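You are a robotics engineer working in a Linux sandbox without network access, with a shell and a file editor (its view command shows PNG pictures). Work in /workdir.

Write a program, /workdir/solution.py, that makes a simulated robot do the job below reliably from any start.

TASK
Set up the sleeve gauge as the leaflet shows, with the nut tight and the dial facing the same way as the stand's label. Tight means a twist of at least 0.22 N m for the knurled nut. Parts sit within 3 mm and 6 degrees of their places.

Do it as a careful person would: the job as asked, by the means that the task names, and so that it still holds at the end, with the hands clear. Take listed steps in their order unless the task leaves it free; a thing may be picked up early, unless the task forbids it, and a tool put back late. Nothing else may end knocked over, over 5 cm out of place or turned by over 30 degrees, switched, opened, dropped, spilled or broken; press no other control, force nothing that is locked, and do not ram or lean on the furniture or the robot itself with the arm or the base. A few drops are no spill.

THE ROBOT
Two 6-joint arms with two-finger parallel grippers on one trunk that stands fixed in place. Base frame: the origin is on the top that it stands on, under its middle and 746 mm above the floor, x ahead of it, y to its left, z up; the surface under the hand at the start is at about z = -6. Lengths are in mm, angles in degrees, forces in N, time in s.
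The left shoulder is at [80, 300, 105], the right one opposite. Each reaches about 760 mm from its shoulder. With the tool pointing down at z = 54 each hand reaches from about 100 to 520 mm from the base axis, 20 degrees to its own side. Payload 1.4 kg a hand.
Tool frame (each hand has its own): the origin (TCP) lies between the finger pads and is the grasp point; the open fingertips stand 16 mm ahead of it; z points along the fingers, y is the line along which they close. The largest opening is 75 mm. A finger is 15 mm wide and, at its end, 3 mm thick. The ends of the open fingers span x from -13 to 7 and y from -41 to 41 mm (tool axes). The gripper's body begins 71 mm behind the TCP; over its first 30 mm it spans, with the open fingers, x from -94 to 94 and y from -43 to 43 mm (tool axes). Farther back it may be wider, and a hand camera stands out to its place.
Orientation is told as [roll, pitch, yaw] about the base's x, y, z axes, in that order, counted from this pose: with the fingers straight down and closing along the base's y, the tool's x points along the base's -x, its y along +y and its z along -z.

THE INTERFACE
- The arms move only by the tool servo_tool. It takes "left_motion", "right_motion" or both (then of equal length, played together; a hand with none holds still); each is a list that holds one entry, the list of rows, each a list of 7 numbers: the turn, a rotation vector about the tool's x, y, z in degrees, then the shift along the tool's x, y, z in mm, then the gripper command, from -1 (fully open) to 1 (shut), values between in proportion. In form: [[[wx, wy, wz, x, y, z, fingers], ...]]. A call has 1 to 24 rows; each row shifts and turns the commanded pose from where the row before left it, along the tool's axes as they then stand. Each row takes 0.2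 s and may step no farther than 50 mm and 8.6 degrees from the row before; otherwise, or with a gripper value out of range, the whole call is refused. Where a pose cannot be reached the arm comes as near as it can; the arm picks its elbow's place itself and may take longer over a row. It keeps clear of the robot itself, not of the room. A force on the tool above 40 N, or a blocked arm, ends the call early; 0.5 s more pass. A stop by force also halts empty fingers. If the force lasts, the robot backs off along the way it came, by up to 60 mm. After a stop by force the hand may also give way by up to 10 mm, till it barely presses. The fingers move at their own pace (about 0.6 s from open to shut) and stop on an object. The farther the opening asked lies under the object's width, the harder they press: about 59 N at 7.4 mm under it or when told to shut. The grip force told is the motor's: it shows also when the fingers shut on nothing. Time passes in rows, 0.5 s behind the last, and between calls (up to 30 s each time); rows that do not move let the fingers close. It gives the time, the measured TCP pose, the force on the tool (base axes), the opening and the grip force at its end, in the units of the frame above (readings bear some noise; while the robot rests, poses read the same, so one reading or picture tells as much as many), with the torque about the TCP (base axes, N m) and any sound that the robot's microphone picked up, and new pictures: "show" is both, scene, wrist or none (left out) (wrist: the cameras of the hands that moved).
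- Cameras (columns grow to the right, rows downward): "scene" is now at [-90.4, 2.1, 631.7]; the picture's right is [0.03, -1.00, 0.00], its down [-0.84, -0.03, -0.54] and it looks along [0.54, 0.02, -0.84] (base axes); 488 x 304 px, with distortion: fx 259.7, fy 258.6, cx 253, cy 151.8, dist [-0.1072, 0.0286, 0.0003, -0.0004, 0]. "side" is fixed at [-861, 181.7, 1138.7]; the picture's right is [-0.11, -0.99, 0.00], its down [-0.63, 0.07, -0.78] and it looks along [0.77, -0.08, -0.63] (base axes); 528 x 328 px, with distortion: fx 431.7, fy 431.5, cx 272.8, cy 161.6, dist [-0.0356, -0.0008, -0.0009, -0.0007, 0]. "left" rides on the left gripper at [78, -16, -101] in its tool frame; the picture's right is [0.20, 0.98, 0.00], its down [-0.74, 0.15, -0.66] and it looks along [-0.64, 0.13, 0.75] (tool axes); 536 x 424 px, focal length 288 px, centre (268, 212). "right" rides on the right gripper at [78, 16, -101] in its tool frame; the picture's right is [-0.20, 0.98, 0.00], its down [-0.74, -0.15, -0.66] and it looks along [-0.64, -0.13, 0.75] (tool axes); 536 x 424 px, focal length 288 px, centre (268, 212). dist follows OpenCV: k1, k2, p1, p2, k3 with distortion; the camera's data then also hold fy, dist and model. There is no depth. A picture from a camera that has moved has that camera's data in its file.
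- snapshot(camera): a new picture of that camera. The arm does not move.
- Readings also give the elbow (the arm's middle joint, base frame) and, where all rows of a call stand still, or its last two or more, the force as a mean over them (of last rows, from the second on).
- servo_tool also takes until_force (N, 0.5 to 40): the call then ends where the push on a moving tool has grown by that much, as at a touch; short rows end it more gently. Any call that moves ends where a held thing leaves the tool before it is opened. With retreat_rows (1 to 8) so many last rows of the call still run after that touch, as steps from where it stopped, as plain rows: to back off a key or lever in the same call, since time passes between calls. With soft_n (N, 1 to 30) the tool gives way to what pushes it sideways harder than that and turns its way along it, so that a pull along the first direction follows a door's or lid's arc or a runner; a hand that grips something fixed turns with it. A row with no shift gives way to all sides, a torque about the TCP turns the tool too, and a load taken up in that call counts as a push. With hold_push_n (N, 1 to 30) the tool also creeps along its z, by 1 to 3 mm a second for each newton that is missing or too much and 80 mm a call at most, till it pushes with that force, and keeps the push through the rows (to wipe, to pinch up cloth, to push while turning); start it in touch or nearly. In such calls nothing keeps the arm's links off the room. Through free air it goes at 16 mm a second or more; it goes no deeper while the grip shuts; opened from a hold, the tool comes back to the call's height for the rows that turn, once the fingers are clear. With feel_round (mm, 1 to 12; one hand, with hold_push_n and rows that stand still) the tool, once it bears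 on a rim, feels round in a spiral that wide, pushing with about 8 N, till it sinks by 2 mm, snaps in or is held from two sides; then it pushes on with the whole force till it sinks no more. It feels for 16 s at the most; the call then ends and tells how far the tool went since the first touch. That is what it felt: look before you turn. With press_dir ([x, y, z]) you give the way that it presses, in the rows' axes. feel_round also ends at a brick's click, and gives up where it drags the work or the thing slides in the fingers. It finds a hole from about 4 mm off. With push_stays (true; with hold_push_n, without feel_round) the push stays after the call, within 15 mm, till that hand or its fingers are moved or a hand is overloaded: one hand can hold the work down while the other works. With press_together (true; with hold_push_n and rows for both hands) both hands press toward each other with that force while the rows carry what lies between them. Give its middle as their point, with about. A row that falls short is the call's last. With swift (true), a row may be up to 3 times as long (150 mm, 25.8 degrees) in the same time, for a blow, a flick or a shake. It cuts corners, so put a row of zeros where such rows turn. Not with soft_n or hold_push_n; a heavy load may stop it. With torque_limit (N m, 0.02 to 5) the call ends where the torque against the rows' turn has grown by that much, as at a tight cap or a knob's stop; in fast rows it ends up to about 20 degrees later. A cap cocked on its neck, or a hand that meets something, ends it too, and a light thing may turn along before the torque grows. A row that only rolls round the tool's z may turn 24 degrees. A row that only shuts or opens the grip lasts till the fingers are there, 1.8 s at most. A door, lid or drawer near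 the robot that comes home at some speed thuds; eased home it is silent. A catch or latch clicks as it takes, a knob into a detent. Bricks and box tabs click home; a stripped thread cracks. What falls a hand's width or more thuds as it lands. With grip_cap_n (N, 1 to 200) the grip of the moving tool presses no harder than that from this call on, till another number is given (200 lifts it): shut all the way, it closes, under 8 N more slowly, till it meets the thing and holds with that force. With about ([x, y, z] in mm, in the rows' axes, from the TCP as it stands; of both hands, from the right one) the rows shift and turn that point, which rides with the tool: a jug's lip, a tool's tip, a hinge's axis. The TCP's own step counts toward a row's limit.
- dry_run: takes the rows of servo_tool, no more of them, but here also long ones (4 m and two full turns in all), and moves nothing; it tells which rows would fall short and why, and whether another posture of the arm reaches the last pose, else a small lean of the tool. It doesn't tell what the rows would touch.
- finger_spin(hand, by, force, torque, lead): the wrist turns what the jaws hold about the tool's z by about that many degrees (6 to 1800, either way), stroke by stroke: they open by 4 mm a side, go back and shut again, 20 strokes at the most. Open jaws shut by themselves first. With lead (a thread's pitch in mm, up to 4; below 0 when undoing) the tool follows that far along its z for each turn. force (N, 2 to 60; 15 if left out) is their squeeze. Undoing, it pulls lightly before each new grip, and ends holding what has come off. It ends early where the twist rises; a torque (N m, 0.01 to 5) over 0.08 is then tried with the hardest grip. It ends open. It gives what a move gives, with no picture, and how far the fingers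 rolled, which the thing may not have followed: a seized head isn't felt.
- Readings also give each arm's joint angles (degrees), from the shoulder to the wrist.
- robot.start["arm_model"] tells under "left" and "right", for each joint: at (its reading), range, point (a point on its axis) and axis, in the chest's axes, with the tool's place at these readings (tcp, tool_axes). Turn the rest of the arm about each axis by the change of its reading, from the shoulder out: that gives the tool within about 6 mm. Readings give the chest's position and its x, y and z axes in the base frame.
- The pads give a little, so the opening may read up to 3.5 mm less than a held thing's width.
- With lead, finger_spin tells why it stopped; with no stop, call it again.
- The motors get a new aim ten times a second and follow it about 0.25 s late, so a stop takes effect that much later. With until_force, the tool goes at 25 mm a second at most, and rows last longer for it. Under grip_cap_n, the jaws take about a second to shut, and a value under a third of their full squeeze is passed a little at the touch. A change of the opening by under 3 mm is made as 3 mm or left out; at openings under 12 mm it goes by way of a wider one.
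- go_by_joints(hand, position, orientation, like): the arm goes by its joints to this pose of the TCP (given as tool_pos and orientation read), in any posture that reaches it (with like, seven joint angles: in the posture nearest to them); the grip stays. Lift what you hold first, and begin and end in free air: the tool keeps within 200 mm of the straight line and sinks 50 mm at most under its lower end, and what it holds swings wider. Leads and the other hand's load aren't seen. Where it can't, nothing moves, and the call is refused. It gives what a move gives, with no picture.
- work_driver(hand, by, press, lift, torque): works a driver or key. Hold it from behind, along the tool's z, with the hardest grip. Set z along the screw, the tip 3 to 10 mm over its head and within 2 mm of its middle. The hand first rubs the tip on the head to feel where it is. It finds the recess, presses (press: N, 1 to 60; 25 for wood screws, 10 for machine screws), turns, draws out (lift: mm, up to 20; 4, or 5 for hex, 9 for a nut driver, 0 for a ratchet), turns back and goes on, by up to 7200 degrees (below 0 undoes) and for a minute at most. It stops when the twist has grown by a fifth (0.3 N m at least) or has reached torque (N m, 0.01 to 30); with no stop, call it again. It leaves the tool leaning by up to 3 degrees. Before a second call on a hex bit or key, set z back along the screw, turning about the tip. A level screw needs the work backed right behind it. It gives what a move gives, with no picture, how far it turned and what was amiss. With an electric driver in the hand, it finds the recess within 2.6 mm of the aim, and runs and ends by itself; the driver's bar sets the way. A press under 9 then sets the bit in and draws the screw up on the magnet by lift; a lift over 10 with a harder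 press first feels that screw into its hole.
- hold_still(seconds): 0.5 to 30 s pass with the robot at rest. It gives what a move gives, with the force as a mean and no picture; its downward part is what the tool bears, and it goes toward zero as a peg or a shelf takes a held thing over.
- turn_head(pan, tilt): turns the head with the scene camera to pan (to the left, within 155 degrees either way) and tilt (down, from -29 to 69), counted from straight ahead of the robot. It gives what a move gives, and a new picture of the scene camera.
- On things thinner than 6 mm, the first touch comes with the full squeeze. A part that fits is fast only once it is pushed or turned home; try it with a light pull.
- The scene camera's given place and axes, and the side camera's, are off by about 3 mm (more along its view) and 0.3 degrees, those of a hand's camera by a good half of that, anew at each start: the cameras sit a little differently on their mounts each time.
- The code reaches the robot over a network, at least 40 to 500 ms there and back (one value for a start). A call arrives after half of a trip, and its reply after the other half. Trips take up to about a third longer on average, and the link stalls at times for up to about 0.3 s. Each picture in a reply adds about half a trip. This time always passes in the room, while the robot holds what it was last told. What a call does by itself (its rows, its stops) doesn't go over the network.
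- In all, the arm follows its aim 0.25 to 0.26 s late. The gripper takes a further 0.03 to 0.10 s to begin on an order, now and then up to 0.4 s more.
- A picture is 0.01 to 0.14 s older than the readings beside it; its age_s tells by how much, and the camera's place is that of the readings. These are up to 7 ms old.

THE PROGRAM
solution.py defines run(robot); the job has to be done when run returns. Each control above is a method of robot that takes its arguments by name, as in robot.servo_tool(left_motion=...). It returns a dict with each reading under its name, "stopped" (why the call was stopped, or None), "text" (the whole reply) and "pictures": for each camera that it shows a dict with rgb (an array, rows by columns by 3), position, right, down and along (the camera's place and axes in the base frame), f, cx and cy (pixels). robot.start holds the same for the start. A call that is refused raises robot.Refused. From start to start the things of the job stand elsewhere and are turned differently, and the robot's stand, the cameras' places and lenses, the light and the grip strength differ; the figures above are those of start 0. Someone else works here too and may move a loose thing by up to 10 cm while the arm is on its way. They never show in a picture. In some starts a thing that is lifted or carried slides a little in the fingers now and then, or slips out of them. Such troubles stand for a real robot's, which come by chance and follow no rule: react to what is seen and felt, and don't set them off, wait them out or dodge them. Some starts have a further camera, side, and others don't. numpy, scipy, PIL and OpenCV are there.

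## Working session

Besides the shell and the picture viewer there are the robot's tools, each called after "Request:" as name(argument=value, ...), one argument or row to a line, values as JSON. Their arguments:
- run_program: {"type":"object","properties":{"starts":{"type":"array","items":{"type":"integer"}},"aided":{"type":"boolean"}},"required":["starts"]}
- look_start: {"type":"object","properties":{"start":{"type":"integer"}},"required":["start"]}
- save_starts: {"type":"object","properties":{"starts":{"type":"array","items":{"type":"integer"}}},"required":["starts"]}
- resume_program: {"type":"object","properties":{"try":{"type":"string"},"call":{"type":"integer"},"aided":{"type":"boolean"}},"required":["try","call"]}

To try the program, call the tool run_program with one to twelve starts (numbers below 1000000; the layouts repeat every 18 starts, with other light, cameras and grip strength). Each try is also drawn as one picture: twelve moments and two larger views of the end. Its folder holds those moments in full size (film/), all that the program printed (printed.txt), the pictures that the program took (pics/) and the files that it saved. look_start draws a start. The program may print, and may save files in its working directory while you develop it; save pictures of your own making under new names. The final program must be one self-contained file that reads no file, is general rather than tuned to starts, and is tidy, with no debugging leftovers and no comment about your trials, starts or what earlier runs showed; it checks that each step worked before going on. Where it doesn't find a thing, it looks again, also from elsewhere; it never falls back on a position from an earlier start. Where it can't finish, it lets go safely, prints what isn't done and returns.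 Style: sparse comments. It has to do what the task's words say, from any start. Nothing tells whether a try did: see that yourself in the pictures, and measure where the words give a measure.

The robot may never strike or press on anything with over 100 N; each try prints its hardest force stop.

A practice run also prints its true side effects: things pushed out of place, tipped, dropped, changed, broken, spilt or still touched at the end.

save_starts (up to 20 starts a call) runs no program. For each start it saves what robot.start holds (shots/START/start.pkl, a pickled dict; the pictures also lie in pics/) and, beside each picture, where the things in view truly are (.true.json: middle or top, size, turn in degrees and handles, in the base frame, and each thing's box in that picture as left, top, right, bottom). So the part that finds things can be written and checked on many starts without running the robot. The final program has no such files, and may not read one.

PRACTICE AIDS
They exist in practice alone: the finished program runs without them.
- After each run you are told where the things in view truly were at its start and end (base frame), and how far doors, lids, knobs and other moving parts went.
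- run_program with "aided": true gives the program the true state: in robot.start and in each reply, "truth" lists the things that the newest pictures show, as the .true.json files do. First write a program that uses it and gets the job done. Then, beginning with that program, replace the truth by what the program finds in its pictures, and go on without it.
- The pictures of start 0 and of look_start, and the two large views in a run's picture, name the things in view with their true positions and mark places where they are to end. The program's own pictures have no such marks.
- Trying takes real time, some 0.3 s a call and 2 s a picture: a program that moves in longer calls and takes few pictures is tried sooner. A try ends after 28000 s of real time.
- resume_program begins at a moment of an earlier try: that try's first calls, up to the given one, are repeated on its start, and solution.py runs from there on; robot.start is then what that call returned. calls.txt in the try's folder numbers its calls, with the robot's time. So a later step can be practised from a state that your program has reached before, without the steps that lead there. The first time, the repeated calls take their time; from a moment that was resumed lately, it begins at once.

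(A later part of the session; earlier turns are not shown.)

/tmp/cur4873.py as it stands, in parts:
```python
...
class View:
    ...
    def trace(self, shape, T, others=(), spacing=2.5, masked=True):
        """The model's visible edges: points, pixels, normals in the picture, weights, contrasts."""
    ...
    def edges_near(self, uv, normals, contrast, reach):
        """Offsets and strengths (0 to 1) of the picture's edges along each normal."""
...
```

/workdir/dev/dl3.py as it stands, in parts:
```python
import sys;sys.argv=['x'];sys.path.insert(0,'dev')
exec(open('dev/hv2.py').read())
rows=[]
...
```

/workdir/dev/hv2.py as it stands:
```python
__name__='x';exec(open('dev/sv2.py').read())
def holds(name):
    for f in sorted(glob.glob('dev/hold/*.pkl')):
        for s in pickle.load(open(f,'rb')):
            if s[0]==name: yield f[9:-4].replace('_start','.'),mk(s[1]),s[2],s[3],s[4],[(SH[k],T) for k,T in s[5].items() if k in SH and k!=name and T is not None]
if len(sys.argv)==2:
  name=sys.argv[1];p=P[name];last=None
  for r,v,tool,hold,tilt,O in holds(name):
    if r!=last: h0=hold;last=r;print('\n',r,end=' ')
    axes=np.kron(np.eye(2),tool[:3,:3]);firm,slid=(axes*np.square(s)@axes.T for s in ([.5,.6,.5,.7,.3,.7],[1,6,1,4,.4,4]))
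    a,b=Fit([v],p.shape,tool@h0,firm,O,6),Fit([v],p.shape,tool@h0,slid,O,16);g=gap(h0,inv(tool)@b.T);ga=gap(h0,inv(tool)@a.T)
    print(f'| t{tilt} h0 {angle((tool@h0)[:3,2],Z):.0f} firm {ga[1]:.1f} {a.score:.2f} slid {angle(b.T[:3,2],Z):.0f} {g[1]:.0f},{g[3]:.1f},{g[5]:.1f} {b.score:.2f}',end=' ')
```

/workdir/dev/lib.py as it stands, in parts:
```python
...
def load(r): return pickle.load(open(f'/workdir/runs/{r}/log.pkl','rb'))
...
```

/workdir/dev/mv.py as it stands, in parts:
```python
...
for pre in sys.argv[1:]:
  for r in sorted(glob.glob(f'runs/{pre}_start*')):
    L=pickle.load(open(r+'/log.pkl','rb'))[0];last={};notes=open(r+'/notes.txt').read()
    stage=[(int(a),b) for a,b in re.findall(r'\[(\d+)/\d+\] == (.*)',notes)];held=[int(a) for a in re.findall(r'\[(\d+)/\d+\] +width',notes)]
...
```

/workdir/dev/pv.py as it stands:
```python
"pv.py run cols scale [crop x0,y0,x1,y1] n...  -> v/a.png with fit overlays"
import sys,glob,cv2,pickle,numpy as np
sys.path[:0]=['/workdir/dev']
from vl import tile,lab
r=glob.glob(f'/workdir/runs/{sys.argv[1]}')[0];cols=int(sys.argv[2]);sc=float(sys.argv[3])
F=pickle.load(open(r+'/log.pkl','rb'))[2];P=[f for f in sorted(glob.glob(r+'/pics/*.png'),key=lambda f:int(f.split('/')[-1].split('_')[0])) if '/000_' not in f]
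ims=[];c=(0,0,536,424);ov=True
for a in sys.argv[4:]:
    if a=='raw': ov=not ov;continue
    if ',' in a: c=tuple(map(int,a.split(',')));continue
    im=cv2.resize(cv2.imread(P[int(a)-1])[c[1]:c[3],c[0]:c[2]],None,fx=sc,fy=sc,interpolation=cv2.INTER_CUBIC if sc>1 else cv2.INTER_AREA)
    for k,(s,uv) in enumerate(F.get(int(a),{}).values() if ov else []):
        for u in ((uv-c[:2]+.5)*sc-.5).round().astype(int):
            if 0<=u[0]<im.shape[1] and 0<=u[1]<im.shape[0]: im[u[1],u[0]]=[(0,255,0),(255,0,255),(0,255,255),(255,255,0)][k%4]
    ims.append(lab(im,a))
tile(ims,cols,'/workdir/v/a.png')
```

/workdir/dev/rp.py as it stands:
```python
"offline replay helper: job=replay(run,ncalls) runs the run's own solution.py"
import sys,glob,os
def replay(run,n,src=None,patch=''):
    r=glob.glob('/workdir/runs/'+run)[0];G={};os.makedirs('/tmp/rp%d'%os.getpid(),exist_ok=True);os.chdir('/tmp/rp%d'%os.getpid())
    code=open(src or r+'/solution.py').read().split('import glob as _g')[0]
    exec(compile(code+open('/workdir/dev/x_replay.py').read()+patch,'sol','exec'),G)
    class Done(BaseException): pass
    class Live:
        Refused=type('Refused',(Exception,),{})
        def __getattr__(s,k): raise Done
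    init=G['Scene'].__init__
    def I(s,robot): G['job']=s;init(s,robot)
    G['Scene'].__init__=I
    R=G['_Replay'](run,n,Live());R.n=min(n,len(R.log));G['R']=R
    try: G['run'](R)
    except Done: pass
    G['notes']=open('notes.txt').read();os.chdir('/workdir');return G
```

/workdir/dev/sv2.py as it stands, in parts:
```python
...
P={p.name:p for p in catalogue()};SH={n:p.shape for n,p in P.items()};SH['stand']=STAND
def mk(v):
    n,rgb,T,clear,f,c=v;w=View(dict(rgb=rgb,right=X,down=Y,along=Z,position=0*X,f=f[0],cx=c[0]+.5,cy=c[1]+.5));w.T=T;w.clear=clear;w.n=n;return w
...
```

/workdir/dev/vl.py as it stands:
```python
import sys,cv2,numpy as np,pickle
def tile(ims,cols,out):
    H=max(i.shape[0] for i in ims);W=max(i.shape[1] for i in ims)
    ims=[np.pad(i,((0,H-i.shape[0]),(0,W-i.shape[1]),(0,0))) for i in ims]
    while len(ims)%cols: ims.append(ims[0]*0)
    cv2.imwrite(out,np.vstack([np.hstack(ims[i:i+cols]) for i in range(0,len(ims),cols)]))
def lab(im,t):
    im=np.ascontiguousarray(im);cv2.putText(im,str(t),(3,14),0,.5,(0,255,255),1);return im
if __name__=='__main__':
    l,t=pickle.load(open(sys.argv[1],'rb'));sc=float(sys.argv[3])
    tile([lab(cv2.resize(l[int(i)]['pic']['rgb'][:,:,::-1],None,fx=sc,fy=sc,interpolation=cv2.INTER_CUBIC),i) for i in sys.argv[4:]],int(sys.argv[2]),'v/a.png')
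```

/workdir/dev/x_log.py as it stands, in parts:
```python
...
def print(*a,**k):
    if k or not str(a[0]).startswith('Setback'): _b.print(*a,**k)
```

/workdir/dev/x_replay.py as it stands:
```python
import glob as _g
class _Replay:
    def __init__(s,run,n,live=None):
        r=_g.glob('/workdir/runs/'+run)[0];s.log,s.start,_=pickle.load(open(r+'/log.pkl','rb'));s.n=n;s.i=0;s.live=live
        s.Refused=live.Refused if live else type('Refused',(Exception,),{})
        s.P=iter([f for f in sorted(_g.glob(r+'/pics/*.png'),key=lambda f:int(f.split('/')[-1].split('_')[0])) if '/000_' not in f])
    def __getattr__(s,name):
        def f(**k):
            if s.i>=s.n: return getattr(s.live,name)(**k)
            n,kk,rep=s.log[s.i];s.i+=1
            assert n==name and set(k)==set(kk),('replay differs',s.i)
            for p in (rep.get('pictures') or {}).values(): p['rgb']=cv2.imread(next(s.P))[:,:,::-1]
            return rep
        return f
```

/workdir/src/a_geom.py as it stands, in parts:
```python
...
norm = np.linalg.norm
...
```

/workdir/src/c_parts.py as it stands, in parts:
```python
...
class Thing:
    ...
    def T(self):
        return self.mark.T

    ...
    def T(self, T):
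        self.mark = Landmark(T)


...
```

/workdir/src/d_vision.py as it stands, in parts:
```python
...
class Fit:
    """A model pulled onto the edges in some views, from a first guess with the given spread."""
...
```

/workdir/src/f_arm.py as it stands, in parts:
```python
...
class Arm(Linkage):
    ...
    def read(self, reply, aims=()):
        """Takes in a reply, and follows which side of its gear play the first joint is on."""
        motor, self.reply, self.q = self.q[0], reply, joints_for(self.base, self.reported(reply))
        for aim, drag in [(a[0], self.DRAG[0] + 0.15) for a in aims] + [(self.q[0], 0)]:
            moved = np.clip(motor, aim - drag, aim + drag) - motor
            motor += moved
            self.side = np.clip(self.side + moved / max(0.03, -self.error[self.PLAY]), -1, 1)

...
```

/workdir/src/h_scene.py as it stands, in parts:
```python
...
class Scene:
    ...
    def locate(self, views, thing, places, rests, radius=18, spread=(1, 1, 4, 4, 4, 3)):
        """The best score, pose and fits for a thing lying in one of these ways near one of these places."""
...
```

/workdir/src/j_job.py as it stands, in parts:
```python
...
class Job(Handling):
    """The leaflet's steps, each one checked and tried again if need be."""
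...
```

Request:
run_program(
  starts=[43,45,46,51,53,54],
  aided=true,
)

```text
start 43: the program ran to its end; ended at 3393 s after 1864 calls; force stops 0; side effects: none; picture: runs/030_start43/film.png
truly, at the start (base frame, mm): vee block middle [493.0, 218.0, 12.0], turned 98.0 degrees; test sleeve middle [409.0, 381.0, 26.0], turned -67.0 degrees; brass spacer middle [479.0, -89.0, 25.0], turned -10.0 degrees; gauge arm middle [212.0, -171.0, 3.0], turned 63.0 degrees; thick washer middle [289.0, -247.0, 22.0], turned -115.0 degrees; dial gauge middle [77.0, -138.0, 6.0], turned -81.0 degrees; knurled nut middle [407.0, -155.0, 6.0], turned 62.0 degrees; sleeve rest middle [409.0, 381.0, 8.0], turned -67.0 degrees; dial holder middle [306.0, -210.0, 12.0], turned -115.0 degrees; leaflet middle [661.0, -61.0, 130.0], turned -108.0 degrees
truly, at the end (base frame, mm): vee block middle [331.0, 121.0, 34.0], turned 75.0 degrees; test sleeve middle [331.0, 121.0, 52.0], turned -105.0 degrees; brass spacer middle [312.0, 49.0, 47.0], turned 30.0 degrees; gauge arm middle [315.0, 61.0, 80.0], turned -105.0 degrees; thick washer middle [313.0, 49.0, 89.0], turned -105.0 degrees; dial gauge middle [77.0, -138.0, 6.0], turned -81.0 degrees; knurled nut middle [312.0, 49.0, 101.0], turned 140.0 degrees; dial holder middle [305.0, -210.0, 12.0], turned -115.0 degrees; sleeve rest middle [409.0, 381.0, 8.0], turned -67.0 degrees
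Not done: dial

start 45: the program ran to its end; ended at 1342 s after 929 calls; force stops 0; side effects: none; picture: runs/030_start45/film.png
truly, at the start (base frame, mm): vee block middle [468.0, 293.0, 12.0], turned -178.0 degrees; test sleeve middle [310.0, 213.0, 25.0], turned -85.0 degrees; brass spacer middle [215.0, 87.0, 24.0], turned 109.0 degrees; gauge arm middle [250.0, -194.0, 3.0], turned -101.0 degrees; thick washer middle [402.0, -336.0, 22.0], turned -88.0 degrees; dial gauge middle [504.0, -88.0, 6.0], turned 94.0 degrees; knurled nut middle [475.0, 46.0, 6.0], turned 112.0 degrees; dial holder middle [400.0, -296.0, 12.0], turned -88.0 degrees; sleeve rest middle [310.0, 213.0, 8.0], turned -85.0 degrees; leaflet middle [704.0, 26.0, 129.0], turned -76.0 degrees
truly, at the end (base frame, mm): vee block middle [325.0, 36.0, 34.0], turned -78.0 degrees; test sleeve middle [326.0, 36.0, 51.0], turned -78.0 degrees; brass spacer middle [341.0, -38.0, 46.0], turned 110.0 degrees; gauge arm middle [338.0, -25.0, 80.0], turned -78.0 degrees; thick washer middle [341.0, -37.0, 88.0], turned 7.0 degrees; dial gauge middle [325.0, 36.0, 109.0], turned -77.0 degrees; knurled nut middle [341.0, -38.0, 100.0], turned 117.0 degrees; sleeve rest middle [311.0, 212.0, 8.0], turned -85.0 degrees; dial holder middle [400.0, -296.0, 12.0], turned -88.0 degrees
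The gauge is set up.

start 46: the program ran to its end; ended at 1451 s after 968 calls; force stops 0; side effects: none; picture: runs/030_start46/film.png
truly, at the start (base frame, mm): vee block middle [443.0, 160.0, 13.0], turned 61.0 degrees; test sleeve middle [219.0, 170.0, 26.0], turned -79.0 degrees; brass spacer middle [439.0, 16.0, 25.0], turned -148.0 degrees; gauge arm middle [126.0, 24.0, 4.0], turned -64.0 degrees; thick washer middle [525.0, -270.0, 23.0], turned -83.0 degrees; dial gauge middle [359.0, -189.0, 7.0], turned -60.0 degrees; knurled nut middle [334.0, 137.0, 7.0], turned 21.0 degrees; dial holder middle [520.0, -230.0, 13.0], turned -83.0 degrees; sleeve rest middle [219.0, 170.0, 9.0], turned -79.0 degrees; leaflet middle [668.0, 18.0, 130.0], turned -80.0 degrees
truly, at the end (base frame, mm): vee block middle [303.0, 48.0, 35.0], turned 95.0 degrees; test sleeve middle [302.0, 48.0, 52.0], turned -85.0 degrees; brass spacer middle [309.0, -26.0, 47.0], turned -175.0 degrees; gauge arm middle [309.0, -13.0, 81.0], turned -85.0 degrees; thick washer middle [309.0, -26.0, 89.0], turned 32.0 degrees; dial gauge middle [303.0, 49.0, 110.0], turned -85.0 degrees; knurled nut middle [309.0, -26.0, 101.0], turned -148.0 degrees; sleeve rest middle [218.0, 170.0, 9.0], turned -79.0 degrees; dial holder middle [520.0, -230.0, 13.0], turned -83.0 degrees
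The gauge is set up.

start 51: the program ran to its end; ended at 1277 s after 799 calls; force stops 0; side effects: none; picture: runs/030_start51/film.png
truly, at the start (base frame, mm): vee block middle [394.0, 293.0, 11.0], turned 89.0 degrees; test sleeve middle [411.0, 366.0, 25.0], turned -108.0 degrees; brass spacer middle [471.0, 466.0, 24.0], turned 173.0 degrees; gauge arm middle [171.0, -113.0, 2.0], turned -71.0 degrees; thick washer middle [429.0, -152.0, 21.0], turned -94.0 degrees; dial gauge middle [204.0, 70.0, 5.0], turned -53.0 degrees; knurled nut middle [235.0, 187.0, 5.0], turned 144.0 degrees; sleeve rest middle [411.0, 366.0, 7.0], turned -108.0 degrees; dial holder middle [432.0, -112.0, 11.0], turned -94.0 degrees; leaflet middle [725.0, 145.0, 129.0], turned -96.0 degrees
truly, at the end (base frame, mm): vee block middle [369.0, 164.0, 33.0], turned 75.0 degrees; test sleeve middle [368.0, 164.0, 51.0], turned -105.0 degrees; brass spacer middle [350.0, 91.0, 46.0], turned 65.0 degrees; gauge arm middle [353.0, 103.0, 79.0], turned -106.0 degrees; thick washer middle [350.0, 92.0, 88.0], turned -96.0 degrees; dial gauge middle [370.0, 164.0, 109.0], turned -107.0 degrees; knurled nut middle [350.0, 92.0, 100.0], turned 180.0 degrees; sleeve rest middle [411.0, 367.0, 7.0], turned -108.0 degrees; dial holder middle [432.0, -112.0, 11.0], turned -95.0 degrees
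The gauge is set up.

start 53: the program ran to its end; ended at 1254 s after 854 calls; force stops 0; side effects: none; picture: runs/030_start53/film.png
truly, at the start (base frame, mm): vee block middle [148.0, 54.0, 9.0], turned 90.0 degrees; test sleeve middle [437.0, 317.0, 22.0], turned -115.0 degrees; brass spacer middle [322.0, 170.0, 21.0], turned -165.0 degrees; gauge arm middle [486.0, 2.0, 0.0], turned 72.0 degrees; thick washer middle [382.0, -280.0, 19.0], turned -97.0 degrees; dial gauge middle [179.0, -138.0, 3.0], turned -165.0 degrees; knurled nut middle [531.0, -202.0, 3.0], turned -36.0 degrees; sleeve rest middle [437.0, 317.0, 5.0], turned -115.0 degrees; dial holder middle [387.0, -240.0, 9.0], turned -97.0 degrees; leaflet middle [669.0, 126.0, 126.0], turned -73.0 degrees
truly, at the end (base frame, mm): vee block middle [320.0, 47.0, 31.0], turned 104.0 degrees; test sleeve middle [320.0, 47.0, 48.0], turned -76.0 degrees; brass spacer middle [338.0, -25.0, 43.0], turned 151.0 degrees; gauge arm middle [335.0, -14.0, 77.0], turned -76.0 degrees; dial gauge middle [319.0, 47.0, 106.0], turned -76.0 degrees; knurled nut middle [338.0, -26.0, 97.0], turned 26.0 degrees; sleeve rest middle [437.0, 315.0, 5.0], turned -115.0 degrees; dial holder middle [387.0, -240.0, 9.0], turned -97.0 degrees
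The gauge is set up.

start 54: the program ran to its end; ended at 1182 s after 822 calls; force stops 0; side effects: none; picture: runs/030_start54/film.png
truly, at the start (base frame, mm): vee block middle [450.0, 109.0, 7.0], turned 19.0 degrees; test sleeve middle [322.0, 353.0, 21.0], turned -45.0 degrees; brass spacer middle [315.0, 273.0, 20.0], turned -175.0 degrees; gauge arm middle [178.0, -161.0, -2.0], turned 176.0 degrees; thick washer middle [454.0, -256.0, 17.0], turned -74.0 degrees; dial gauge middle [592.0, -152.0, 1.0], turned 57.0 degrees; knurled nut middle [201.0, 28.0, 1.0], turned -16.0 degrees; sleeve rest middle [322.0, 353.0, 3.0], turned -45.0 degrees; dial holder middle [443.0, -218.0, 7.0], turned -74.0 degrees; leaflet middle [633.0, 154.0, 125.0], turned -75.0 degrees
truly, at the end (base frame, mm): vee block middle [294.0, 110.0, 29.0], turned 100.0 degrees; test sleeve middle [295.0, 110.0, 47.0], turned -80.0 degrees; brass spacer middle [307.0, 37.0, 42.0], turned 139.0 degrees; gauge arm middle [305.0, 49.0, 75.0], turned -80.0 degrees; thick washer middle [308.0, 36.0, 84.0], turned 70.0 degrees; dial gauge middle [294.0, 110.0, 104.0], turned -79.0 degrees; knurled nut middle [307.0, 37.0, 96.0], turned 59.0 degrees; sleeve rest middle [321.0, 354.0, 3.0], turned -45.0 degrees; dial holder middle [443.0, -218.0, 7.0], turned -74.0 degrees
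The gauge is set up.
```

```bash
cd /workdir && dev/s 030 | cut -c1-1500; dev/n 030_start43 | sed -n '/== dial/,$p' | head -50
```

```text
43  |vee:L |sle:L |spa:R |gau:RsR |was:R |nut:R~!76!R(145,t30.0) |dia:aaa!119!aa!147!aa!175!aa!203!a!228!aa!254!aa!282!aa!310!aa!338!aa!366! [1864/366] cpu1090
45  |vee:L |sle:L |spa:R |gau:R!66!aR |was:R |nut:L(155,t12.0) |dia:RsLb [929/111] cpu128
46  |vee:L |sle:L |spa:L |gau:R!52!aR |was:R |nut:L!79!!79!aL(155,t18.0) |dia:RsL!99!aLb [968/112] cpu188
51  |vee:L |sle:L |spa:L |gau:L |was:R |nut:L(180,t6.0) |dia:LsL [799/89] cpu76
53  |vee:L |sle:L |spa:L |gau:RsR |was:R |nut:R(155,t30.0) |dia:R [854/93] cpu76
54  |vee:L |sle:L |spa:L |gau:R |was:Ra |nut:L(180,t6.0) |dia:RsL [822/95] cpu81
43 [531/76] pull 65 7.0;43 [532/76] right arm cannot reach there;43 [605/84] pull 75 0.7;43 [963/119] SETBACK axis 1 is out of bounds for array of dimension 1 Traceback (most rece;43 [1063/147] SETBACK axis 1 is out of bounds for array of dimension 1 Traceback (most rec;43 [1163/175] SETBACK axis 1 is out of bounds for array of dimension 1 Traceback (most rec;43 [1266/203] SETBACK axis 1 is out of bounds for array of dimension 1 Traceback (most rec;43 [1356/228] SETBACK axis 1 is out of bounds for array of dimension 1 Traceback (most rec;43 [1452/254] SETBACK axis 1 is out of bounds for array of dimension 1 Traceback (most rec;43 [1553/282] SETBACK axis 1 is out of bounds for array of dimension 1 Traceback (most rec;43 [1654/310] SETBACK axis 1 is out of bounds for array of dimension 1 Traceback (most rec;43 [1755/338] SETBACK axis 1 is out of bounds for array of dimension 1 Traceback (most rec;43 [1856/366] SETBACK axis 1 is out of bounds for array of dimension 1 Traceback (most rec;45 [360/66] right slip;45 [556/90] pull 95 2.5;46 [310/52] right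 slip;46 [498/79] nut has slipped out of the fingers;46 [499/79] left slip;46 [552/86] pull 15 1.7;46 [862/99] left slip;51 [463/71] pull 145 1.6;53 [531/80] pull 110 1.2;54 [493/76] pull 145 1.8;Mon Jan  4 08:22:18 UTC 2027
[850/86] == dial
[855/88] sight stand 0.63 n277 [0 0 0 0.3 -0.8 -0.3] 
[855/88] sight stand 0.57 n309 [0 0 0.2 -0.4 0.5 0.3] 
[855/88] seated gauge arm 0.61 n453 [0 0.3 -0.1 0.1] 0.59 [-0.7 -3 -0.1 0.5 -0.1 0.3]
[940/113] askew dial [137.6 -621.1 36.8] [-0.2 -1 -0.] 0.110470184041077 0.13272584038213628
[951/116] askew dial [87.1 -143.8 10.6] [0 0 1.] 0.34899412643146155 0.3900257566158716
[963/119] askew dial [716.7 -359.7 4.1] [-0.7 0.2 -0.7] 0.13553101539949056 0.053910920998043614
[963/119] SETBACK axis 1 is out of bounds for array of dimension 1 Traceback (most recent call last):
 File "solution.py", line 1867, in persist
 if step(*arguments):
 File "solution.py", line 1840, in attempt
 self.find(part)
 File "solution.py", line 1461, in find
 tilted_score, tilted = self.locate_askew(views + self.inspect(place, 260, 1, earlier=views), part, place)
 File "solution.py", line 1417, in locate_askew
 found = [T for _, T in search(views, part.shape, poses, radius, step, count, level=False)]
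 File "solution.py", line 582, in search
 for i in np.argsort(-scores.max(1)):
 return umr_maximum(a, axis, None, out, keepdims, initial, where)
numpy.exceptions.AxisError: axis 1 is out of bounds for array of dimension 1

[1052/144] askew dial [154.9 -627.1 13.4] [-0.2 -1 -0.2] 0.17046011180255283 0.19220621716809505
[1063/147] askew dial [87 -143.8 10.4] [0.1 0 -1.] 0.3285668602213491 0.3639013771040925
[1063/147] SETBACK axis 1 is out of bounds for array of dimension 1 Traceback (most recent call last):
 File "solution.py", line 1867, in persist
 if step(*arguments):
 File "solution.py", line 1840, in attempt
 self.find(part)
 File "solution.py", line 1461, in find
 tilted_score, tilted = self.locate_askew(views + self.inspect(place, 260, 1, earlier=views), part, place)
 File "solution.py", line 1417, in locate_askew
 found = [T for _, T in search(views, part.shape, poses, radius, step, count, level=False)]
 File "solution.py", line 582, in search
 for i in np.argsort(-scores.max(1)):
 return umr_maximum(a, axis, None, out, keepdims, initial, where)
numpy.exceptions.AxisError: axis 1 is out of bounds for array of dimension 1

[1152/172] askew dial [87.2 -143.6 10.4] [0 0 1.] 0.3511205883625049 0.39451341361442127
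[1163/175] askew dial [143.8 -642.5 33.6] [0.2 1 -0.1] 0.07328462340102118 0.06304453806247264
[1163/175] SETBACK axis 1 is out of bounds for array of dimension 1 Traceback (most recent call last):
 File "solution.py", line 1867, in persist
 if step(*arguments):
 File "solution.py", line 1840, in attempt
 self.find(part)
 File "solution.py", line 1461, in find
 tilted_score, tilted = self.locate_askew(views + self.inspect(place, 260, 1, earlier=views), part, place)
 File "solution.py", line 1417, in locate_askew
 found = [T for _, T in search(views, part.shape, poses, radius, step, count, level=False)]
```

```bash
cd /workdir && export OMP_NUM_THREADS=1; grep -E "dial .*match" runs/030_start43/notes.txt | sed 's/  */ /g' | head -42 | cut -c1-100; python dev/pv.py 030_start43 3 1.1 114 115 116 raw 103 104 3; sed -n '/^class View/,/^class Fit/p' src/d_vision.py
```

```text
[52/14] dial holder [ 307. -213. 0.] -115 match joint 0.45 n 4 = 0.59
[52/14] dial holder [ 309. -213. 0.] 64 match joint 0.20 n 4 = 0.25
[52/14] dial holder [ 503. -110. 0.] -100 match joint 0.10 n 4 = 0.04
[52/14] dial holder [509. -79. 0.] -98 match joint 0.11 n 4 = 0.08
[52/14] dial holder [406. 394. 0.] 113 match joint 0.10 n 4 = 0.03
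[52/14] dial [ 88. -139. 9.] -80 match joint 0.32 n 1 = 0.31
[52/14] dial [ 88. -139. 9.] 93 match joint 0.32 n 1 = 0.28
[52/14] dial [ 88. -139. 9.] 99 match joint 0.29 n 1 = 0.26
[52/14] dial [ 88. -139. 9.] -88 match joint 0.29 n 1 = 0.23
[52/14] dial [ 399. -162. 9.] -57 match joint 0.08 n 4 = 0.05
[861/90] dial [ 87. -147. 9.] -81 match joint 0.27 n 2 = 0.30
[861/90] dial [ 87. -147. 9.] 99 match joint 0.28 n 2 = 0.25
[861/90] dial [ 87. -147. 9.] -81 match joint 0.28 n 2 = 0.25
[861/90] dial [ 87. -147. 9.] 90 match joint 0.24 n 2 = 0.25
[861/90] dial [ 88. -147. 9.] -90 match joint 0.24 n 2 = 0.21
[867/92] dial [ 89. -146. 9.] -81 match joint 0.32 n 2 = 0.30
[867/92] dial [ 88. -147. 9.] 94 match joint 0.32 n 2 = 0.28
[867/92] dial [ 89. -146. 9.] 99 match joint 0.32 n 2 = 0.25
[867/92] dial [ 88. -147. 9.] -86 match joint 0.31 n 2 = 0.23
[867/92] dial [-14. 71. 9.] -17 match joint 0.13 n 1 = 0.07
[873/94] dial [ 87. -147. 9.] -81 match joint 0.33 n 2 = 0.34
[873/94] dial [ 87. -147. 9.] 99 match joint 0.33 n 2 = 0.28
[873/94] dial [ 87. -147. 9.] -81 match joint 0.33 n 2 = 0.29
[873/94] dial [ 87. -147. 9.] 90 match joint 0.26 n 2 = 0.27
[873/94] dial [ 87. -147. 9.] -90 match joint 0.27 n 2 = 0.22
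[921/108] dial [655. 728. 9.] 111 match joint 0.17 n 1 = 0.12
[921/108] dial [651. 713. 9.] 59 match joint 0.22 n 1 = 0.14
[921/108] dial [ 87. -144. 9.] -79 match joint 0.36 n 1 = 0.35
[921/108] dial [642. 725. 9.] -128 match joint 0.28 n 1 = 0.12
[921/108] dial [651. 728. 9.] 103 match joint 0.17 n 1 = 0.07
[929/110] dial [ 87. -144. 9.] -81 match joint 0.30 n 2 = 0.30
[929/110] dial [ 87. -144. 9.] 99 match joint 0.30 n 2 = 0.25
[929/110] dial [ 87. -144. 9.] -81 match joint 0.30 n 2 = 0.26
[929/110] dial [ 86. -144. 9.] 89 match joint 0.23 n 2 = 0.23
[929/110] dial [ 86. -144. 9.] 89 match joint 0.23 n 2 = 0.20
[937/112] dial [ 130. -625. 9.] 92 match joint 0.05 n 2 = 0.03
[937/112] dial [ 131. -636. 9.] -71 match joint 0.05 n 2 = 0.03
[937/112] dial [ 125. -634. 9.] 106 match joint 0.05 n 2 = 0.02
[937/112] dial [ 156. -642. 9.] 163 match joint 0.05 n 2 = 0.03
[937/112] dial [ 130. -609. 9.] -110 match joint 0.05 n 2 = 0.02
[947/115] dial [ 87. -144. 9.] -80 match joint 0.36 n 2 = 0.36
[947/115] dial [ 87. -144. 9.] -80 match joint 0.36 n 2 = 0.31
class View:
    """One picture, with its camera's pose and the pixels that the robot does not hide."""

    def __init__(self, picture):
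        self.rgb = np.asarray(picture['rgb'], np.float32)
        self.T = camera_pose(picture)
        self.f = np.array([picture['f'], picture.get('fy', picture['f'])], float)
        self.centre = np.array([picture['cx'], picture['cy']], float) - 0.5
        self.dist = np.array(picture.get('dist', np.zeros(5)), float)
        r, g, b = np.moveaxis(16 * np.sqrt(self.rgb + 8), 2, 0)
        channels = [((r + 2 * g + b) / 4, 0.6), (1.3 * (r - g), 0.9), (1.3 * ((r + g) / 2 - b), 0.9)]
        tone = np.dstack([cv2.GaussianBlur(c, (0, 0), blur) for c, blur in channels])
        self.du = cv2.Scharr(tone, -1, 1, 0, scale=1 / 32)
        self.dv = cv2.Scharr(tone, -1, 0, 1, scale=1 / 32)
        self.grain = float(np.median(np.sqrt((self.du ** 2 + self.dv ** 2).sum(2))))
        self.clear = np.zeros(self.rgb.shape[:2], np.uint8)
        self.clear[3:-3, 3:-3] = 1

    def response(self):
        """For eight directions, how strong an edge runs near each pixel, less the clutter round it."""
        uu, vv, uv = (cv2.GaussianBlur((a * b).sum(2), (0, 0), 0.7) for a, b in
                      ((self.du, self.du), (self.dv, self.dv), (self.du, self.dv)))
        maps = []
        for a in np.radians(every(45)):
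            bias = (uu - vv) * float(np.cos(a)) + 2 * uv * float(np.sin(a))
            power = (np.sqrt(abs(uu + vv + bias) / 2) - 1.5 * np.sqrt(abs(uu + vv - bias) / 2) - 0.5).clip(0)
            maps.append(cv2.blur(cv2.dilate(power / (power + 2.5) * self.clear, np.ones((3, 3))), (3, 3)))
        clutter = cv2.blur(np.mean(maps, 0), (21, 21))
        return (100 * (maps - clutter) * self.clear).astype(np.int8).reshape(8, -1)

    def pixels(self, local):
        xy = local[..., :2] / np.maximum(local[..., 2:], 5)
        r2 = np.minimum((xy * xy).sum(-1, keepdims=True), 3)
        return xy * (1 + self.dist[0] * r2 + self.dist[1] * r2 * r2) * self.f + self.centre

    def project(self, points):
        return self.pixels((points - self.T[:3, 3]) @ self.T[:3, :3])

    def ground(self, uv, z):
        """Where the rays through these pixels meet the level z."""
        xy = seen = (np.asarray(uv, float) - self.centre) / self.f
        for _ in range(6 * bool(self.dist.any())):
            r2 = (xy * xy).sum(-1, keepdims=True)
            xy = seen / (1 + self.dist[0] * r2 + self.dist[1] * r2 * r2)
        ray = xy @ self.T[:3, :2].T + self.T[:3, 2]
        return self.T[:3, 3] + ray * (z - self.T[2, 3]) / np.minimum(ray[..., 2:], -0.02)

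    def shows(self, uv):
        u, v = np.moveaxis(np.rint(uv).astype(int), -1, 0)
        return self.clear[np.clip(v, 0, len(self.clear) - 1), np.clip(u, 0, self.clear.shape[1] - 1)] > 0

    def cover(self, solids, margin=4):
        """Marks convex solids, given in camera axes, as hiding what is behind them."""
        for solid in solids:
            if (solid[:, 2] > 10).sum() > 2:
                uv = np.clip(self.pixels(solid[solid[:, 2] > 10]), -3000, 3000)
                hull = cv2.convexHull(np.rint(uv).astype(np.int32))
                cv2.fillConvexPoly(self.clear, hull, 0)
                cv2.polylines(self.clear, [hull], True, 0, 2 * margin)

    def trace(self, shape, T, others=(), spacing=2.5, masked=True):
        """The model's visible edges: points, pixels, normals in the picture, weights, contrasts."""
        eye = self.T[:3, 3]
        points, tangents, weight, contrast = shape.visible(apply(inv(T), eye))
        world = apply(T, points)
        uv = self.project(world)
        along = self.project(apply(T, points + 0.5 * tangents)) - uv
        normals = unit(np.c_[-along[:, 1], along[:, 0]])
        keep = self.shows(uv) if masked else np.ones(len(uv), bool)
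        for other, at in others:
            keep[keep] = ~other.hides(apply(inv(at), world[keep]), apply(inv(at), eye), 0.7)
        keep = np.flatnonzero(keep)
        keep = keep[np.argsort(-weight[keep], kind='stable')]
        keep = keep[np.unique(np.floor(uv[keep] / spacing) @ [1, 4096], return_index=True)[1]]
        return points[keep], uv[keep], normals[keep], weight[keep], contrast[keep]

    def edges_near(self, uv, normals, contrast, reach):
        """Offsets and strengths (0 to 1) of the picture's edges along each normal."""
        s = np.arange(-reach - 0.7, reach + 1, 0.7)
        line = uv[:, None] + normals[:, None] * s[:, None]
        side = np.c_[-normals[:, 1], normals[:, 0]][:, None]
        du, dv = (sum(sample(d, line + k * side) for k in (-1.2, 0, 1.2)) / 3 for d in (self.du, self.dv))
        nu, nv = normals.T[:, :, None, None]
        rise = du * nu + dv * nv
        across = norm(rise, axis=2) * (rise[..., 0] * contrast[:, None] >= 0)
        askew = norm(dv * nu - du * nv, axis=2)
        a, b, c = across[:, :-2], across[:, 1:-1], across[:, 2:]
        offset = s[1:-1] + 0.35 * (a - c) / np.minimum(a - 2 * b + c, -1e-6)
        power = np.maximum(b - 1.2 * askew[:, 1:-1] - 0.5 * self.grain, 0)
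        strength = power / (power + 2.5 + self.grain) * ((b >= a) & (b > c) & self.shows(line[:, 1:-1]))
        strength *= (b / (ndimage.maximum_filter1d(b, 9, axis=1) + 1e-6)) ** 2
        best = np.argsort(-strength, 1)[:, :4]
        return np.take_along_axis(offset, best, 1).clip(-99, 99), np.take_along_axis(strength, best, 1)


def outline_match(views, shape, T, offsets):
    """How well the model's edges lie on the pictures' edges, for each shift of the pose T."""
    found, shown, whole = 0, 0, 1
    for view in views:
        _, uv, normals, weight, _ = view.trace(shape, T, spacing=5, masked=False)
        moves = view.project(T[:3, 3] + offsets) - view.project(T[:3, 3])
        u, v = np.moveaxis(np.rint(uv + moves[:, None]).astype(int), 2, 0)
        pixel = np.ravel_multi_index((v, u), view.clear.shape, 'clip')
        found = found + view.response[np.rint(heading(normals) / 22.5).astype(int) % 8, pixel] @ weight / 100
        shown, whole = shown + view.clear.ravel()[pixel] @ weight, max(whole, weight.sum())
    return found / np.maximum(shown, 0.6 * whole)


def search(views, shape, poses, radius, step=3.0, count=3, level=True):
    """The best few of these poses, each shifted by up to radius."""
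    line = np.arange(-(radius // step), radius // step + 1) * step
    offsets = np.array(list(itertools.product(line, line, [0] if level else line)))
    scores = np.array([outline_match(views, shape, T, offsets) for T in poses])
    found = []
    for i in np.argsort(-scores.max(1)):
        T = pose(p=offsets[scores[i].argmax()]) @ poses[i]
        if len(found) < count and all(norm(gap(T, other)) > 16 for _, other in found):
            found.append((scores[i].max(), T))
    return found


class Fit:
```

View /workdir/v/a.png

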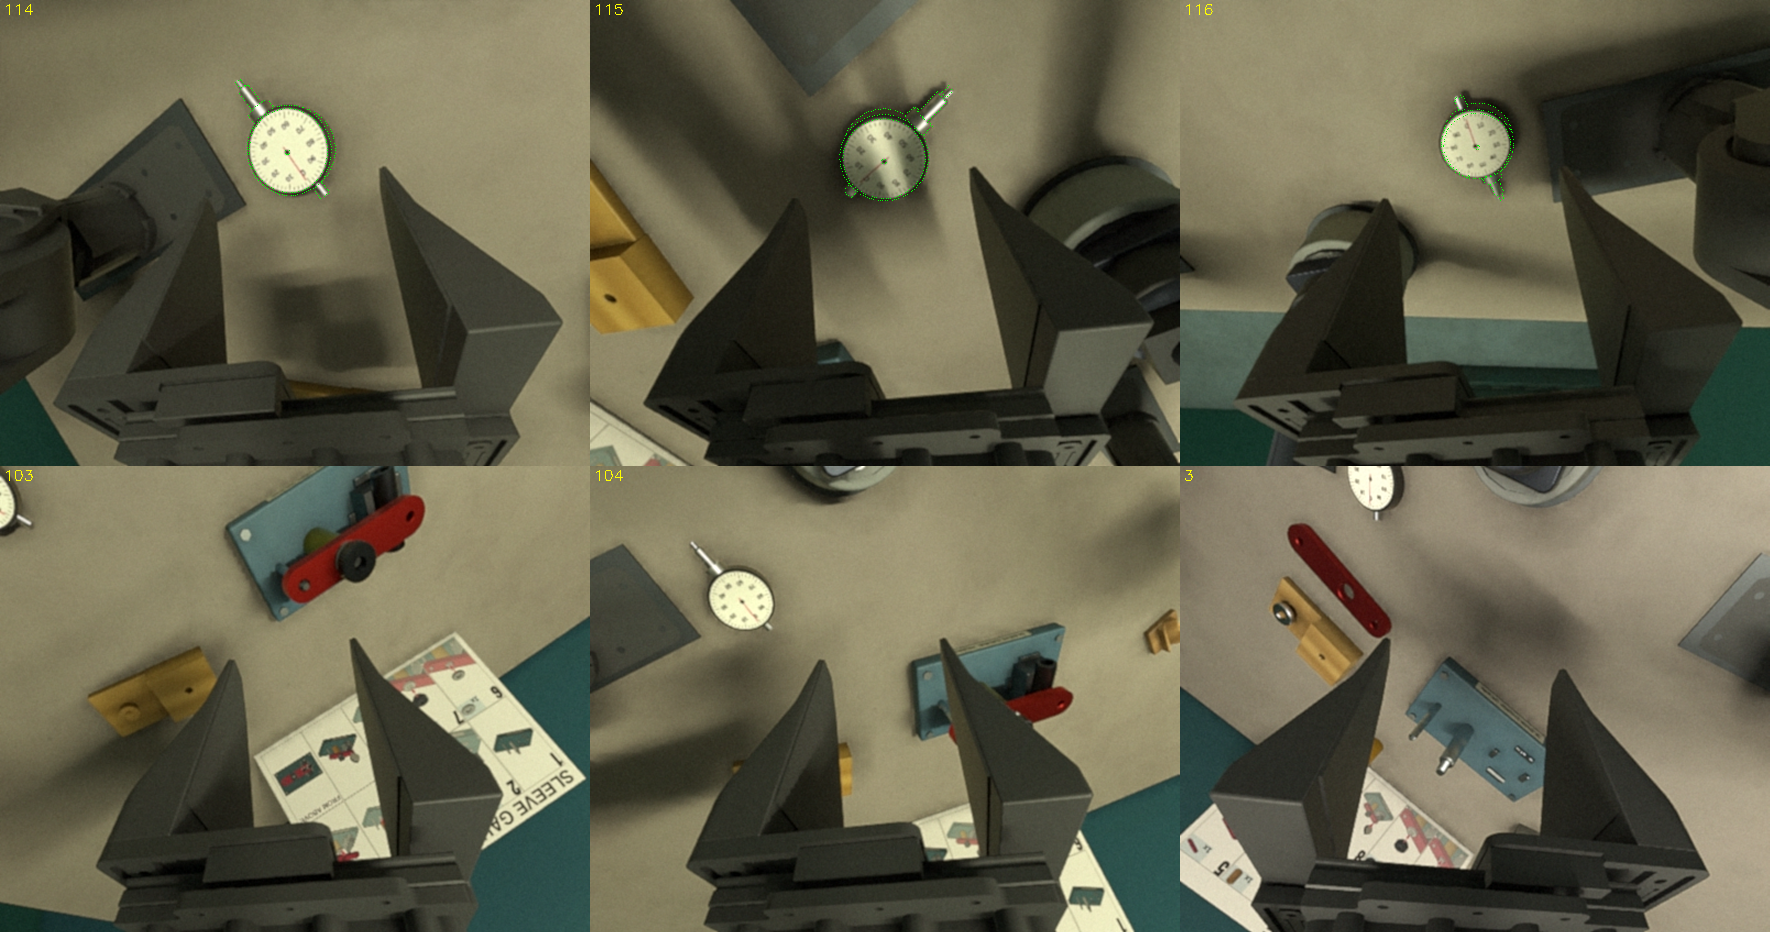

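```bash
cd /workdir && export OMP_NUM_THREADS=1; cat > dev/th.py <<'E'
"th.py RUNPREFIX..: locate() scores, true against false"
import pickle,sys,glob,numpy as np,re,collections
S=collections.defaultdict(list)
for pre in sys.argv[1:]:
  for r in sorted(glob.glob(f'runs/{pre}_start*')):
    L,st,_=pickle.load(open(r+'/log.pkl','rb'));cur={t['name']:t['centre'] for t in st.get('truth',[])};TR=[]
    for n,k,c in L:
        cur={**cur,**{t['name']:t['centre'] for t in c.get('truth',[])}};TR.append(cur)
    G=collections.defaultdict(list)
    for m in re.finditer(r'\[(\d+)/(\d+)\] +([a-z ]+) \[([^\]]*)\] -?\d+ match.* = ([\d.]+)',open(r+'/notes.txt').read()):
        name=m[3].strip();key={'dial':'dial gauge','sleeve':'test sleeve'}.get(name,name);t=[v for k,v in TR[int(m[1])-1].items() if key in k]
        if t: G[int(m[1]),name,int(m[2])<=14,np.linalg.norm(np.array(m[4].split(),float)[:2]-t[0][:2])<(32 if name=='dial' else 25)].append(float(m[5]))
    for (c,name,survey,true),v in G.items(): S[name,survey,bool(true)].append((max(v),r[5:].replace('_start','.')+f':{c}'))
for k in sorted(S):
    v=sorted(S[k],reverse=not k[2]);print(k[0],'survey' if k[1] else 'find','TRUE' if k[2] else 'false',len(v),'med',v[len(v)//2][0],' '.join(f'{a}' +(f'({b})' if i<2 else '') for i,(a,b) in enumerate([x for x in v if '030.43' not in x[1] or k[0]!='dial' or not k[2]][:8])))
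E
timeout 500 python dev/th.py 024 025 026 027 028 029 030; for p in "vee block" sleeve spacer "gauge arm" washer nut dial stand; do echo -n "$p sight: "; grep -h -o "sight $p [0-9.]*" runs/02[4-9]_*/notes.txt runs/030_*/notes.txt | awk '{print $NF}' | sort -n | head -12 | tr '\n' ' '; echo -n " seated: "; grep -h -o "seated $p [0-9.]*" runs/02[4-9]_*/notes.txt runs/030_*/notes.txt | awk '{print $NF}' | sort -n | head -10 | tr '\n' ' '; echo; done
```

```text
dial find false 41 med 0.08 0.23(024.9:684) 0.2(030.43:1423) 0.17 0.16 0.15 0.15 0.15 0.15
dial find TRUE 142 med 0.44 0.08(027.49:779) 0.09(026.31:667) 0.32 0.36 0.37 0.38 0.38 0.39
dial survey false 42 med 0.1 0.16(029.42:52) 0.14(028.40:52) 0.13 0.13 0.13 0.12 0.11 0.11
dial survey TRUE 40 med 0.47 0.12(026.31:50) 0.12(027.49:52) 0.34 0.37 0.39 0.39 0.39 0.39
dial holder survey false 42 med 0.07 0.33(026.32:51) 0.18(026.33:50) 0.17 0.13 0.1 0.1 0.1 0.08
dial holder survey TRUE 42 med 0.6 0.24(029.45:52) 0.25(025.24:50) 0.29 0.43 0.49 0.5 0.5 0.52
gauge arm find false 5 med 0.19 0.42(026.33:249) 0.25(030.46:335) 0.19 0.17 0.0
gauge arm find TRUE 54 med 0.8 0.64(025.19:334) 0.64(028.37:329) 0.66 0.66 0.68 0.71 0.71 0.72
gauge arm survey false 14 med 0.21 0.3(028.40:52) 0.26(028.39:52) 0.26 0.26 0.24 0.24 0.22 0.21
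gauge arm survey TRUE 42 med 0.74 0.58(024.17:50) 0.6(026.31:50) 0.6 0.61 0.63 0.65 0.65 0.68
nut find false 17 med 0.05 0.3(024.8:431) 0.25(024.8:439) 0.23 0.13 0.08 0.07 0.06 0.06
nut find TRUE 52 med 0.61 0.0(025.18:725) 0.33(026.29:375) 0.37 0.47 0.47 0.48 0.5 0.51
nut survey false 42 med 0.13 0.42(027.48:52) 0.31(030.45:52) 0.31 0.29 0.28 0.27 0.25 0.25
nut survey TRUE 42 med 0.66 0.52(030.43:52) 0.53(024.5:50) 0.54 0.56 0.58 0.6 0.6 0.6
sleeve find false 2 med 0.06 0.29(027.49:174) 0.06(027.52:269)
sleeve find TRUE 44 med 0.73 0.23(027.52:269) 0.63(026.32:131) 0.63 0.64 0.65 0.68 0.68 0.69
sleeve survey false 27 med 0.32 0.69(028.38:52) 0.48(030.54:52) 0.46 0.44 0.44 0.43 0.42 0.4
sleeve survey TRUE 41 med 0.73 0.48(028.37:52) 0.65(027.29:52) 0.66 0.66 0.66 0.67 0.68 0.68
spacer find false 9 med 0.04 0.17(024.16:246) 0.16(029.43:255) 0.15 0.09 0.04 0.04 0.03 0.03
spacer find TRUE 60 med 0.69 0.19(028.36:216) 0.25(024.16:235) 0.47 0.54 0.54 0.59 0.6 0.6
spacer survey false 18 med 0.12 0.36(029.43:52) 0.19(026.32:51) 0.18 0.18 0.17 0.15 0.15 0.14
spacer survey TRUE 42 med 0.77 0.67(025.18:50) 0.67(029.44:52) 0.68 0.69 0.7 0.7 0.71 0.72
vee block find false 2 med 0.01 0.13(030.53:90) 0.01(026.29:80)
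vee block find TRUE 54 med 0.6 0.4(030.43:99) 0.41(026.29:94) 0.43 0.43 0.44 0.47 0.47 0.48
vee block survey false 42 med 0.23 0.54(030.43:52) 0.52(029.43:52) 0.43 0.4 0.34 0.34 0.33 0.32
vee block survey TRUE 42 med 0.63 0.55(025.20:50) 0.56(026.33:50) 0.57 0.57 0.58 0.59 0.59 0.59
washer find false 5 med 0.07 0.17(030.45:124) 0.14(029.45:124) 0.07 0.02 0.0
washer find TRUE 63 med 0.65 0.02(030.54:425) 0.48(030.51:347) 0.56 0.57 0.58 0.59 0.59 0.59
vee block sight: 0.39 0.39 0.45 0.45 0.46 0.48 0.51 0.51 0.52 0.52 0.53 0.54  seated: 0.44 0.46 0.47 0.47 0.48 0.52 0.52 0.52 0.52 0.52 
sleeve sight: 0.50 0.50 0.60 0.60 0.61 0.61 0.61 0.62 0.62 0.62 0.63 0.63  seated: 0.32 0.33 0.35 0.37 0.38 0.39 0.39 0.40 0.41 0.41 
spacer sight: 0.58 0.60 0.63 0.63 0.64 0.64 0.64 0.65 0.65 0.65 0.66 0.66  seated: 0.03 0.08 0.47 0.49 0.50 0.51 0.51 0.53 0.53 0.54 
gauge arm sight: 0.00 0.25 0.47 0.59 0.61 0.65 0.65 0.69 0.69 0.70 0.70 0.71  seated: 0.56 0.56 0.59 0.60 0.60 0.60 0.61 0.61 0.61 0.61 
washer sight: 0.52 0.54 0.56 0.57 0.57 0.57 0.57 0.57 0.57 0.57 0.57 0.58  seated: 0.51 0.51 0.52 0.53 0.53 0.54 0.54 0.54 0.54 0.54 
nut sight: 0.01 0.45 0.46 0.46 0.46 0.47 0.47 0.48 0.48 0.50 0.50 0.50  seated: 0.35 0.45 0.47 0.47 0.48 0.48 0.48 0.48 0.48 0.48 
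dial sight: 0.33 0.34 0.35 0.35 0.35 0.37 0.38 0.38 0.39 0.40 0.41 0.41  seated: 0.26 0.31 0.32 0.33 0.34 0.35 0.35 0.36 0.36 0.37 
stand sight: 0.00 0.00 0.34 0.38 0.44 0.45 0.45 0.45 0.46 0.46 0.46 0.46  seated: 
```

```bash
cd /workdir && export OMP_NUM_THREADS=1; grep -E "vee block .*match" runs/030_start43/notes.txt | sed 's/  */ /g' | head -12 | cut -c1-100; cat > dev/fv.py <<'E'
"fv.py RUN: saves the views of each find -> dev/find/RUN.pkl"
import sys,os;sys.path.insert(0,'dev')
from rp import *
os.makedirs('dev/find',exist_ok=True)
patch='''
_S=[]
_o3=Job.locate
def _s3(self,views,thing,places,rests,*a):
    r=_o3(self,views,thing,places,rests,*a)
    if len(views)==2 and r[0]>.28: _S.append((thing.name,[(v.n,v.rgb.astype(np.uint8),v.T.copy(),v.clear,v.f,v.centre) for v in views],r[1],r[0],{t.name:t.T for t in self.things}))
    return r
Job.locate=_s3
'''
r=sys.argv[1]
G=replay(r,960,patch=patch);G['pickle'].dump(G['_S'],open(f'dev/find/{r}.pkl','wb'))
E
(for s in 43 45 46; do timeout 280 python dev/fv.py 030_start$s; done & for s in 51 53 54; do timeout 180 python dev/fv.py 030_start$s; done; wait) 2>&1 | tail -3; ls dev/find
```

```text
[52/14] vee block [496. 218. 15.] 98 match joint 0.55 n 4 = 0.57
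[52/14] vee block [17. -2. 15.] -0 match joint 0.37 n 2 = 0.38
[52/14] vee block [21. 4. 28.] -90 match joint 0.58 n 2 = 0.54
[52/14] vee block [484. 216. 28.] 98 match joint 0.29 n 4 = 0.23
[52/14] vee block [16. -1. 15.] 174 match joint 0.32 n 2 = 0.35
[99/24] vee block [496. 221. 15.] 98 match joint 0.30 n 2 = 0.40
[99/24] vee block [496. 221. 15.] 98 match joint 0.30 n 2 = 0.34
[99/24] vee block [495. 221. 15.] 98 match joint 0.27 n 2 = 0.31
[99/24] vee block [495. 222. 22.] 90 match joint 0.23 n 2 = 0.25
[99/24] vee block [495. 222. 22.] 97 match joint 0.22 n 2 = 0.23
The gauge is set up.
The gauge is set up.
The gauge is set up.
030_start43.pkl
030_start45.pkl
030_start46.pkl
030_start51.pkl
030_start53.pkl
030_start54.pkl
```

```bash
cd /workdir && export OMP_NUM_THREADS=1; cat > dev/fv2.py <<'E'
import sys;sys.argv=['x'];sys.path.insert(0,'dev')
exec(open('dev/hv2.py').read())
import collections
def finds(name):
    for f in sorted(glob.glob('dev/find/*.pkl')):
        for s in pickle.load(open(f,'rb')):
            if s[0]==name: yield f[9:-4].replace('_start','.'),[mk(v) for v in s[1]],s[2],s[3],[(SH[k],T) for k,T in s[4].items() if k in SH and k!=name and T is not None]
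E
cat > dev/fv3.py <<'E'
exec(open('dev/fv2.py').read())
sh=P['dial'].shape;St=collections.defaultdict(list)
for r,V,T,sc,O in finds('dial'):
    for v in V:
        f=Fit([v],sh,T,(1,1,4,4,4,3),O);p,uv,nn,w,ct=v.trace(sh,f.T,O);o,s=v.edges_near(uv,nn,ct,3.1);m=(s*np.exp(-.5*o**2)).max(1)
        for q,a,b in zip(p,w,m):
            rad=norm(q[:2]);k=(f'r{rad:.1f} z{q[2]:.0f}' if abs(q[2])>7.6 else 'side') if a<=1 else ('stem' if q[1]<0 else 'cap')
            St[k,a].append(b)
for k,v in sorted(St.items()): print(k,len(v),np.mean(v).round(2))
E
python dev/fv3.py; python dev/pv.py 030_start43 3 1.1 23 24 10 raw 23 24 11
```

```text
('cap', np.float64(1.2)) 31 0.32
('cap', np.float64(2.0)) 452 0.28
('r1.5 z9', np.float64(0.6)) 191 0.78
('r24.6 z9', np.float64(0.6)) 2487 0.88
('r26.6 z-8', np.float64(1.0)) 886 0.47
('r26.6 z8', np.float64(0.6)) 802 0.3
('r26.6 z8', np.float64(1.0)) 1699 0.63
('side', np.float64(1.0)) 194 0.6
('stem', np.float64(1.2)) 336 0.28
('stem', np.float64(2.0)) 1298 0.37
```

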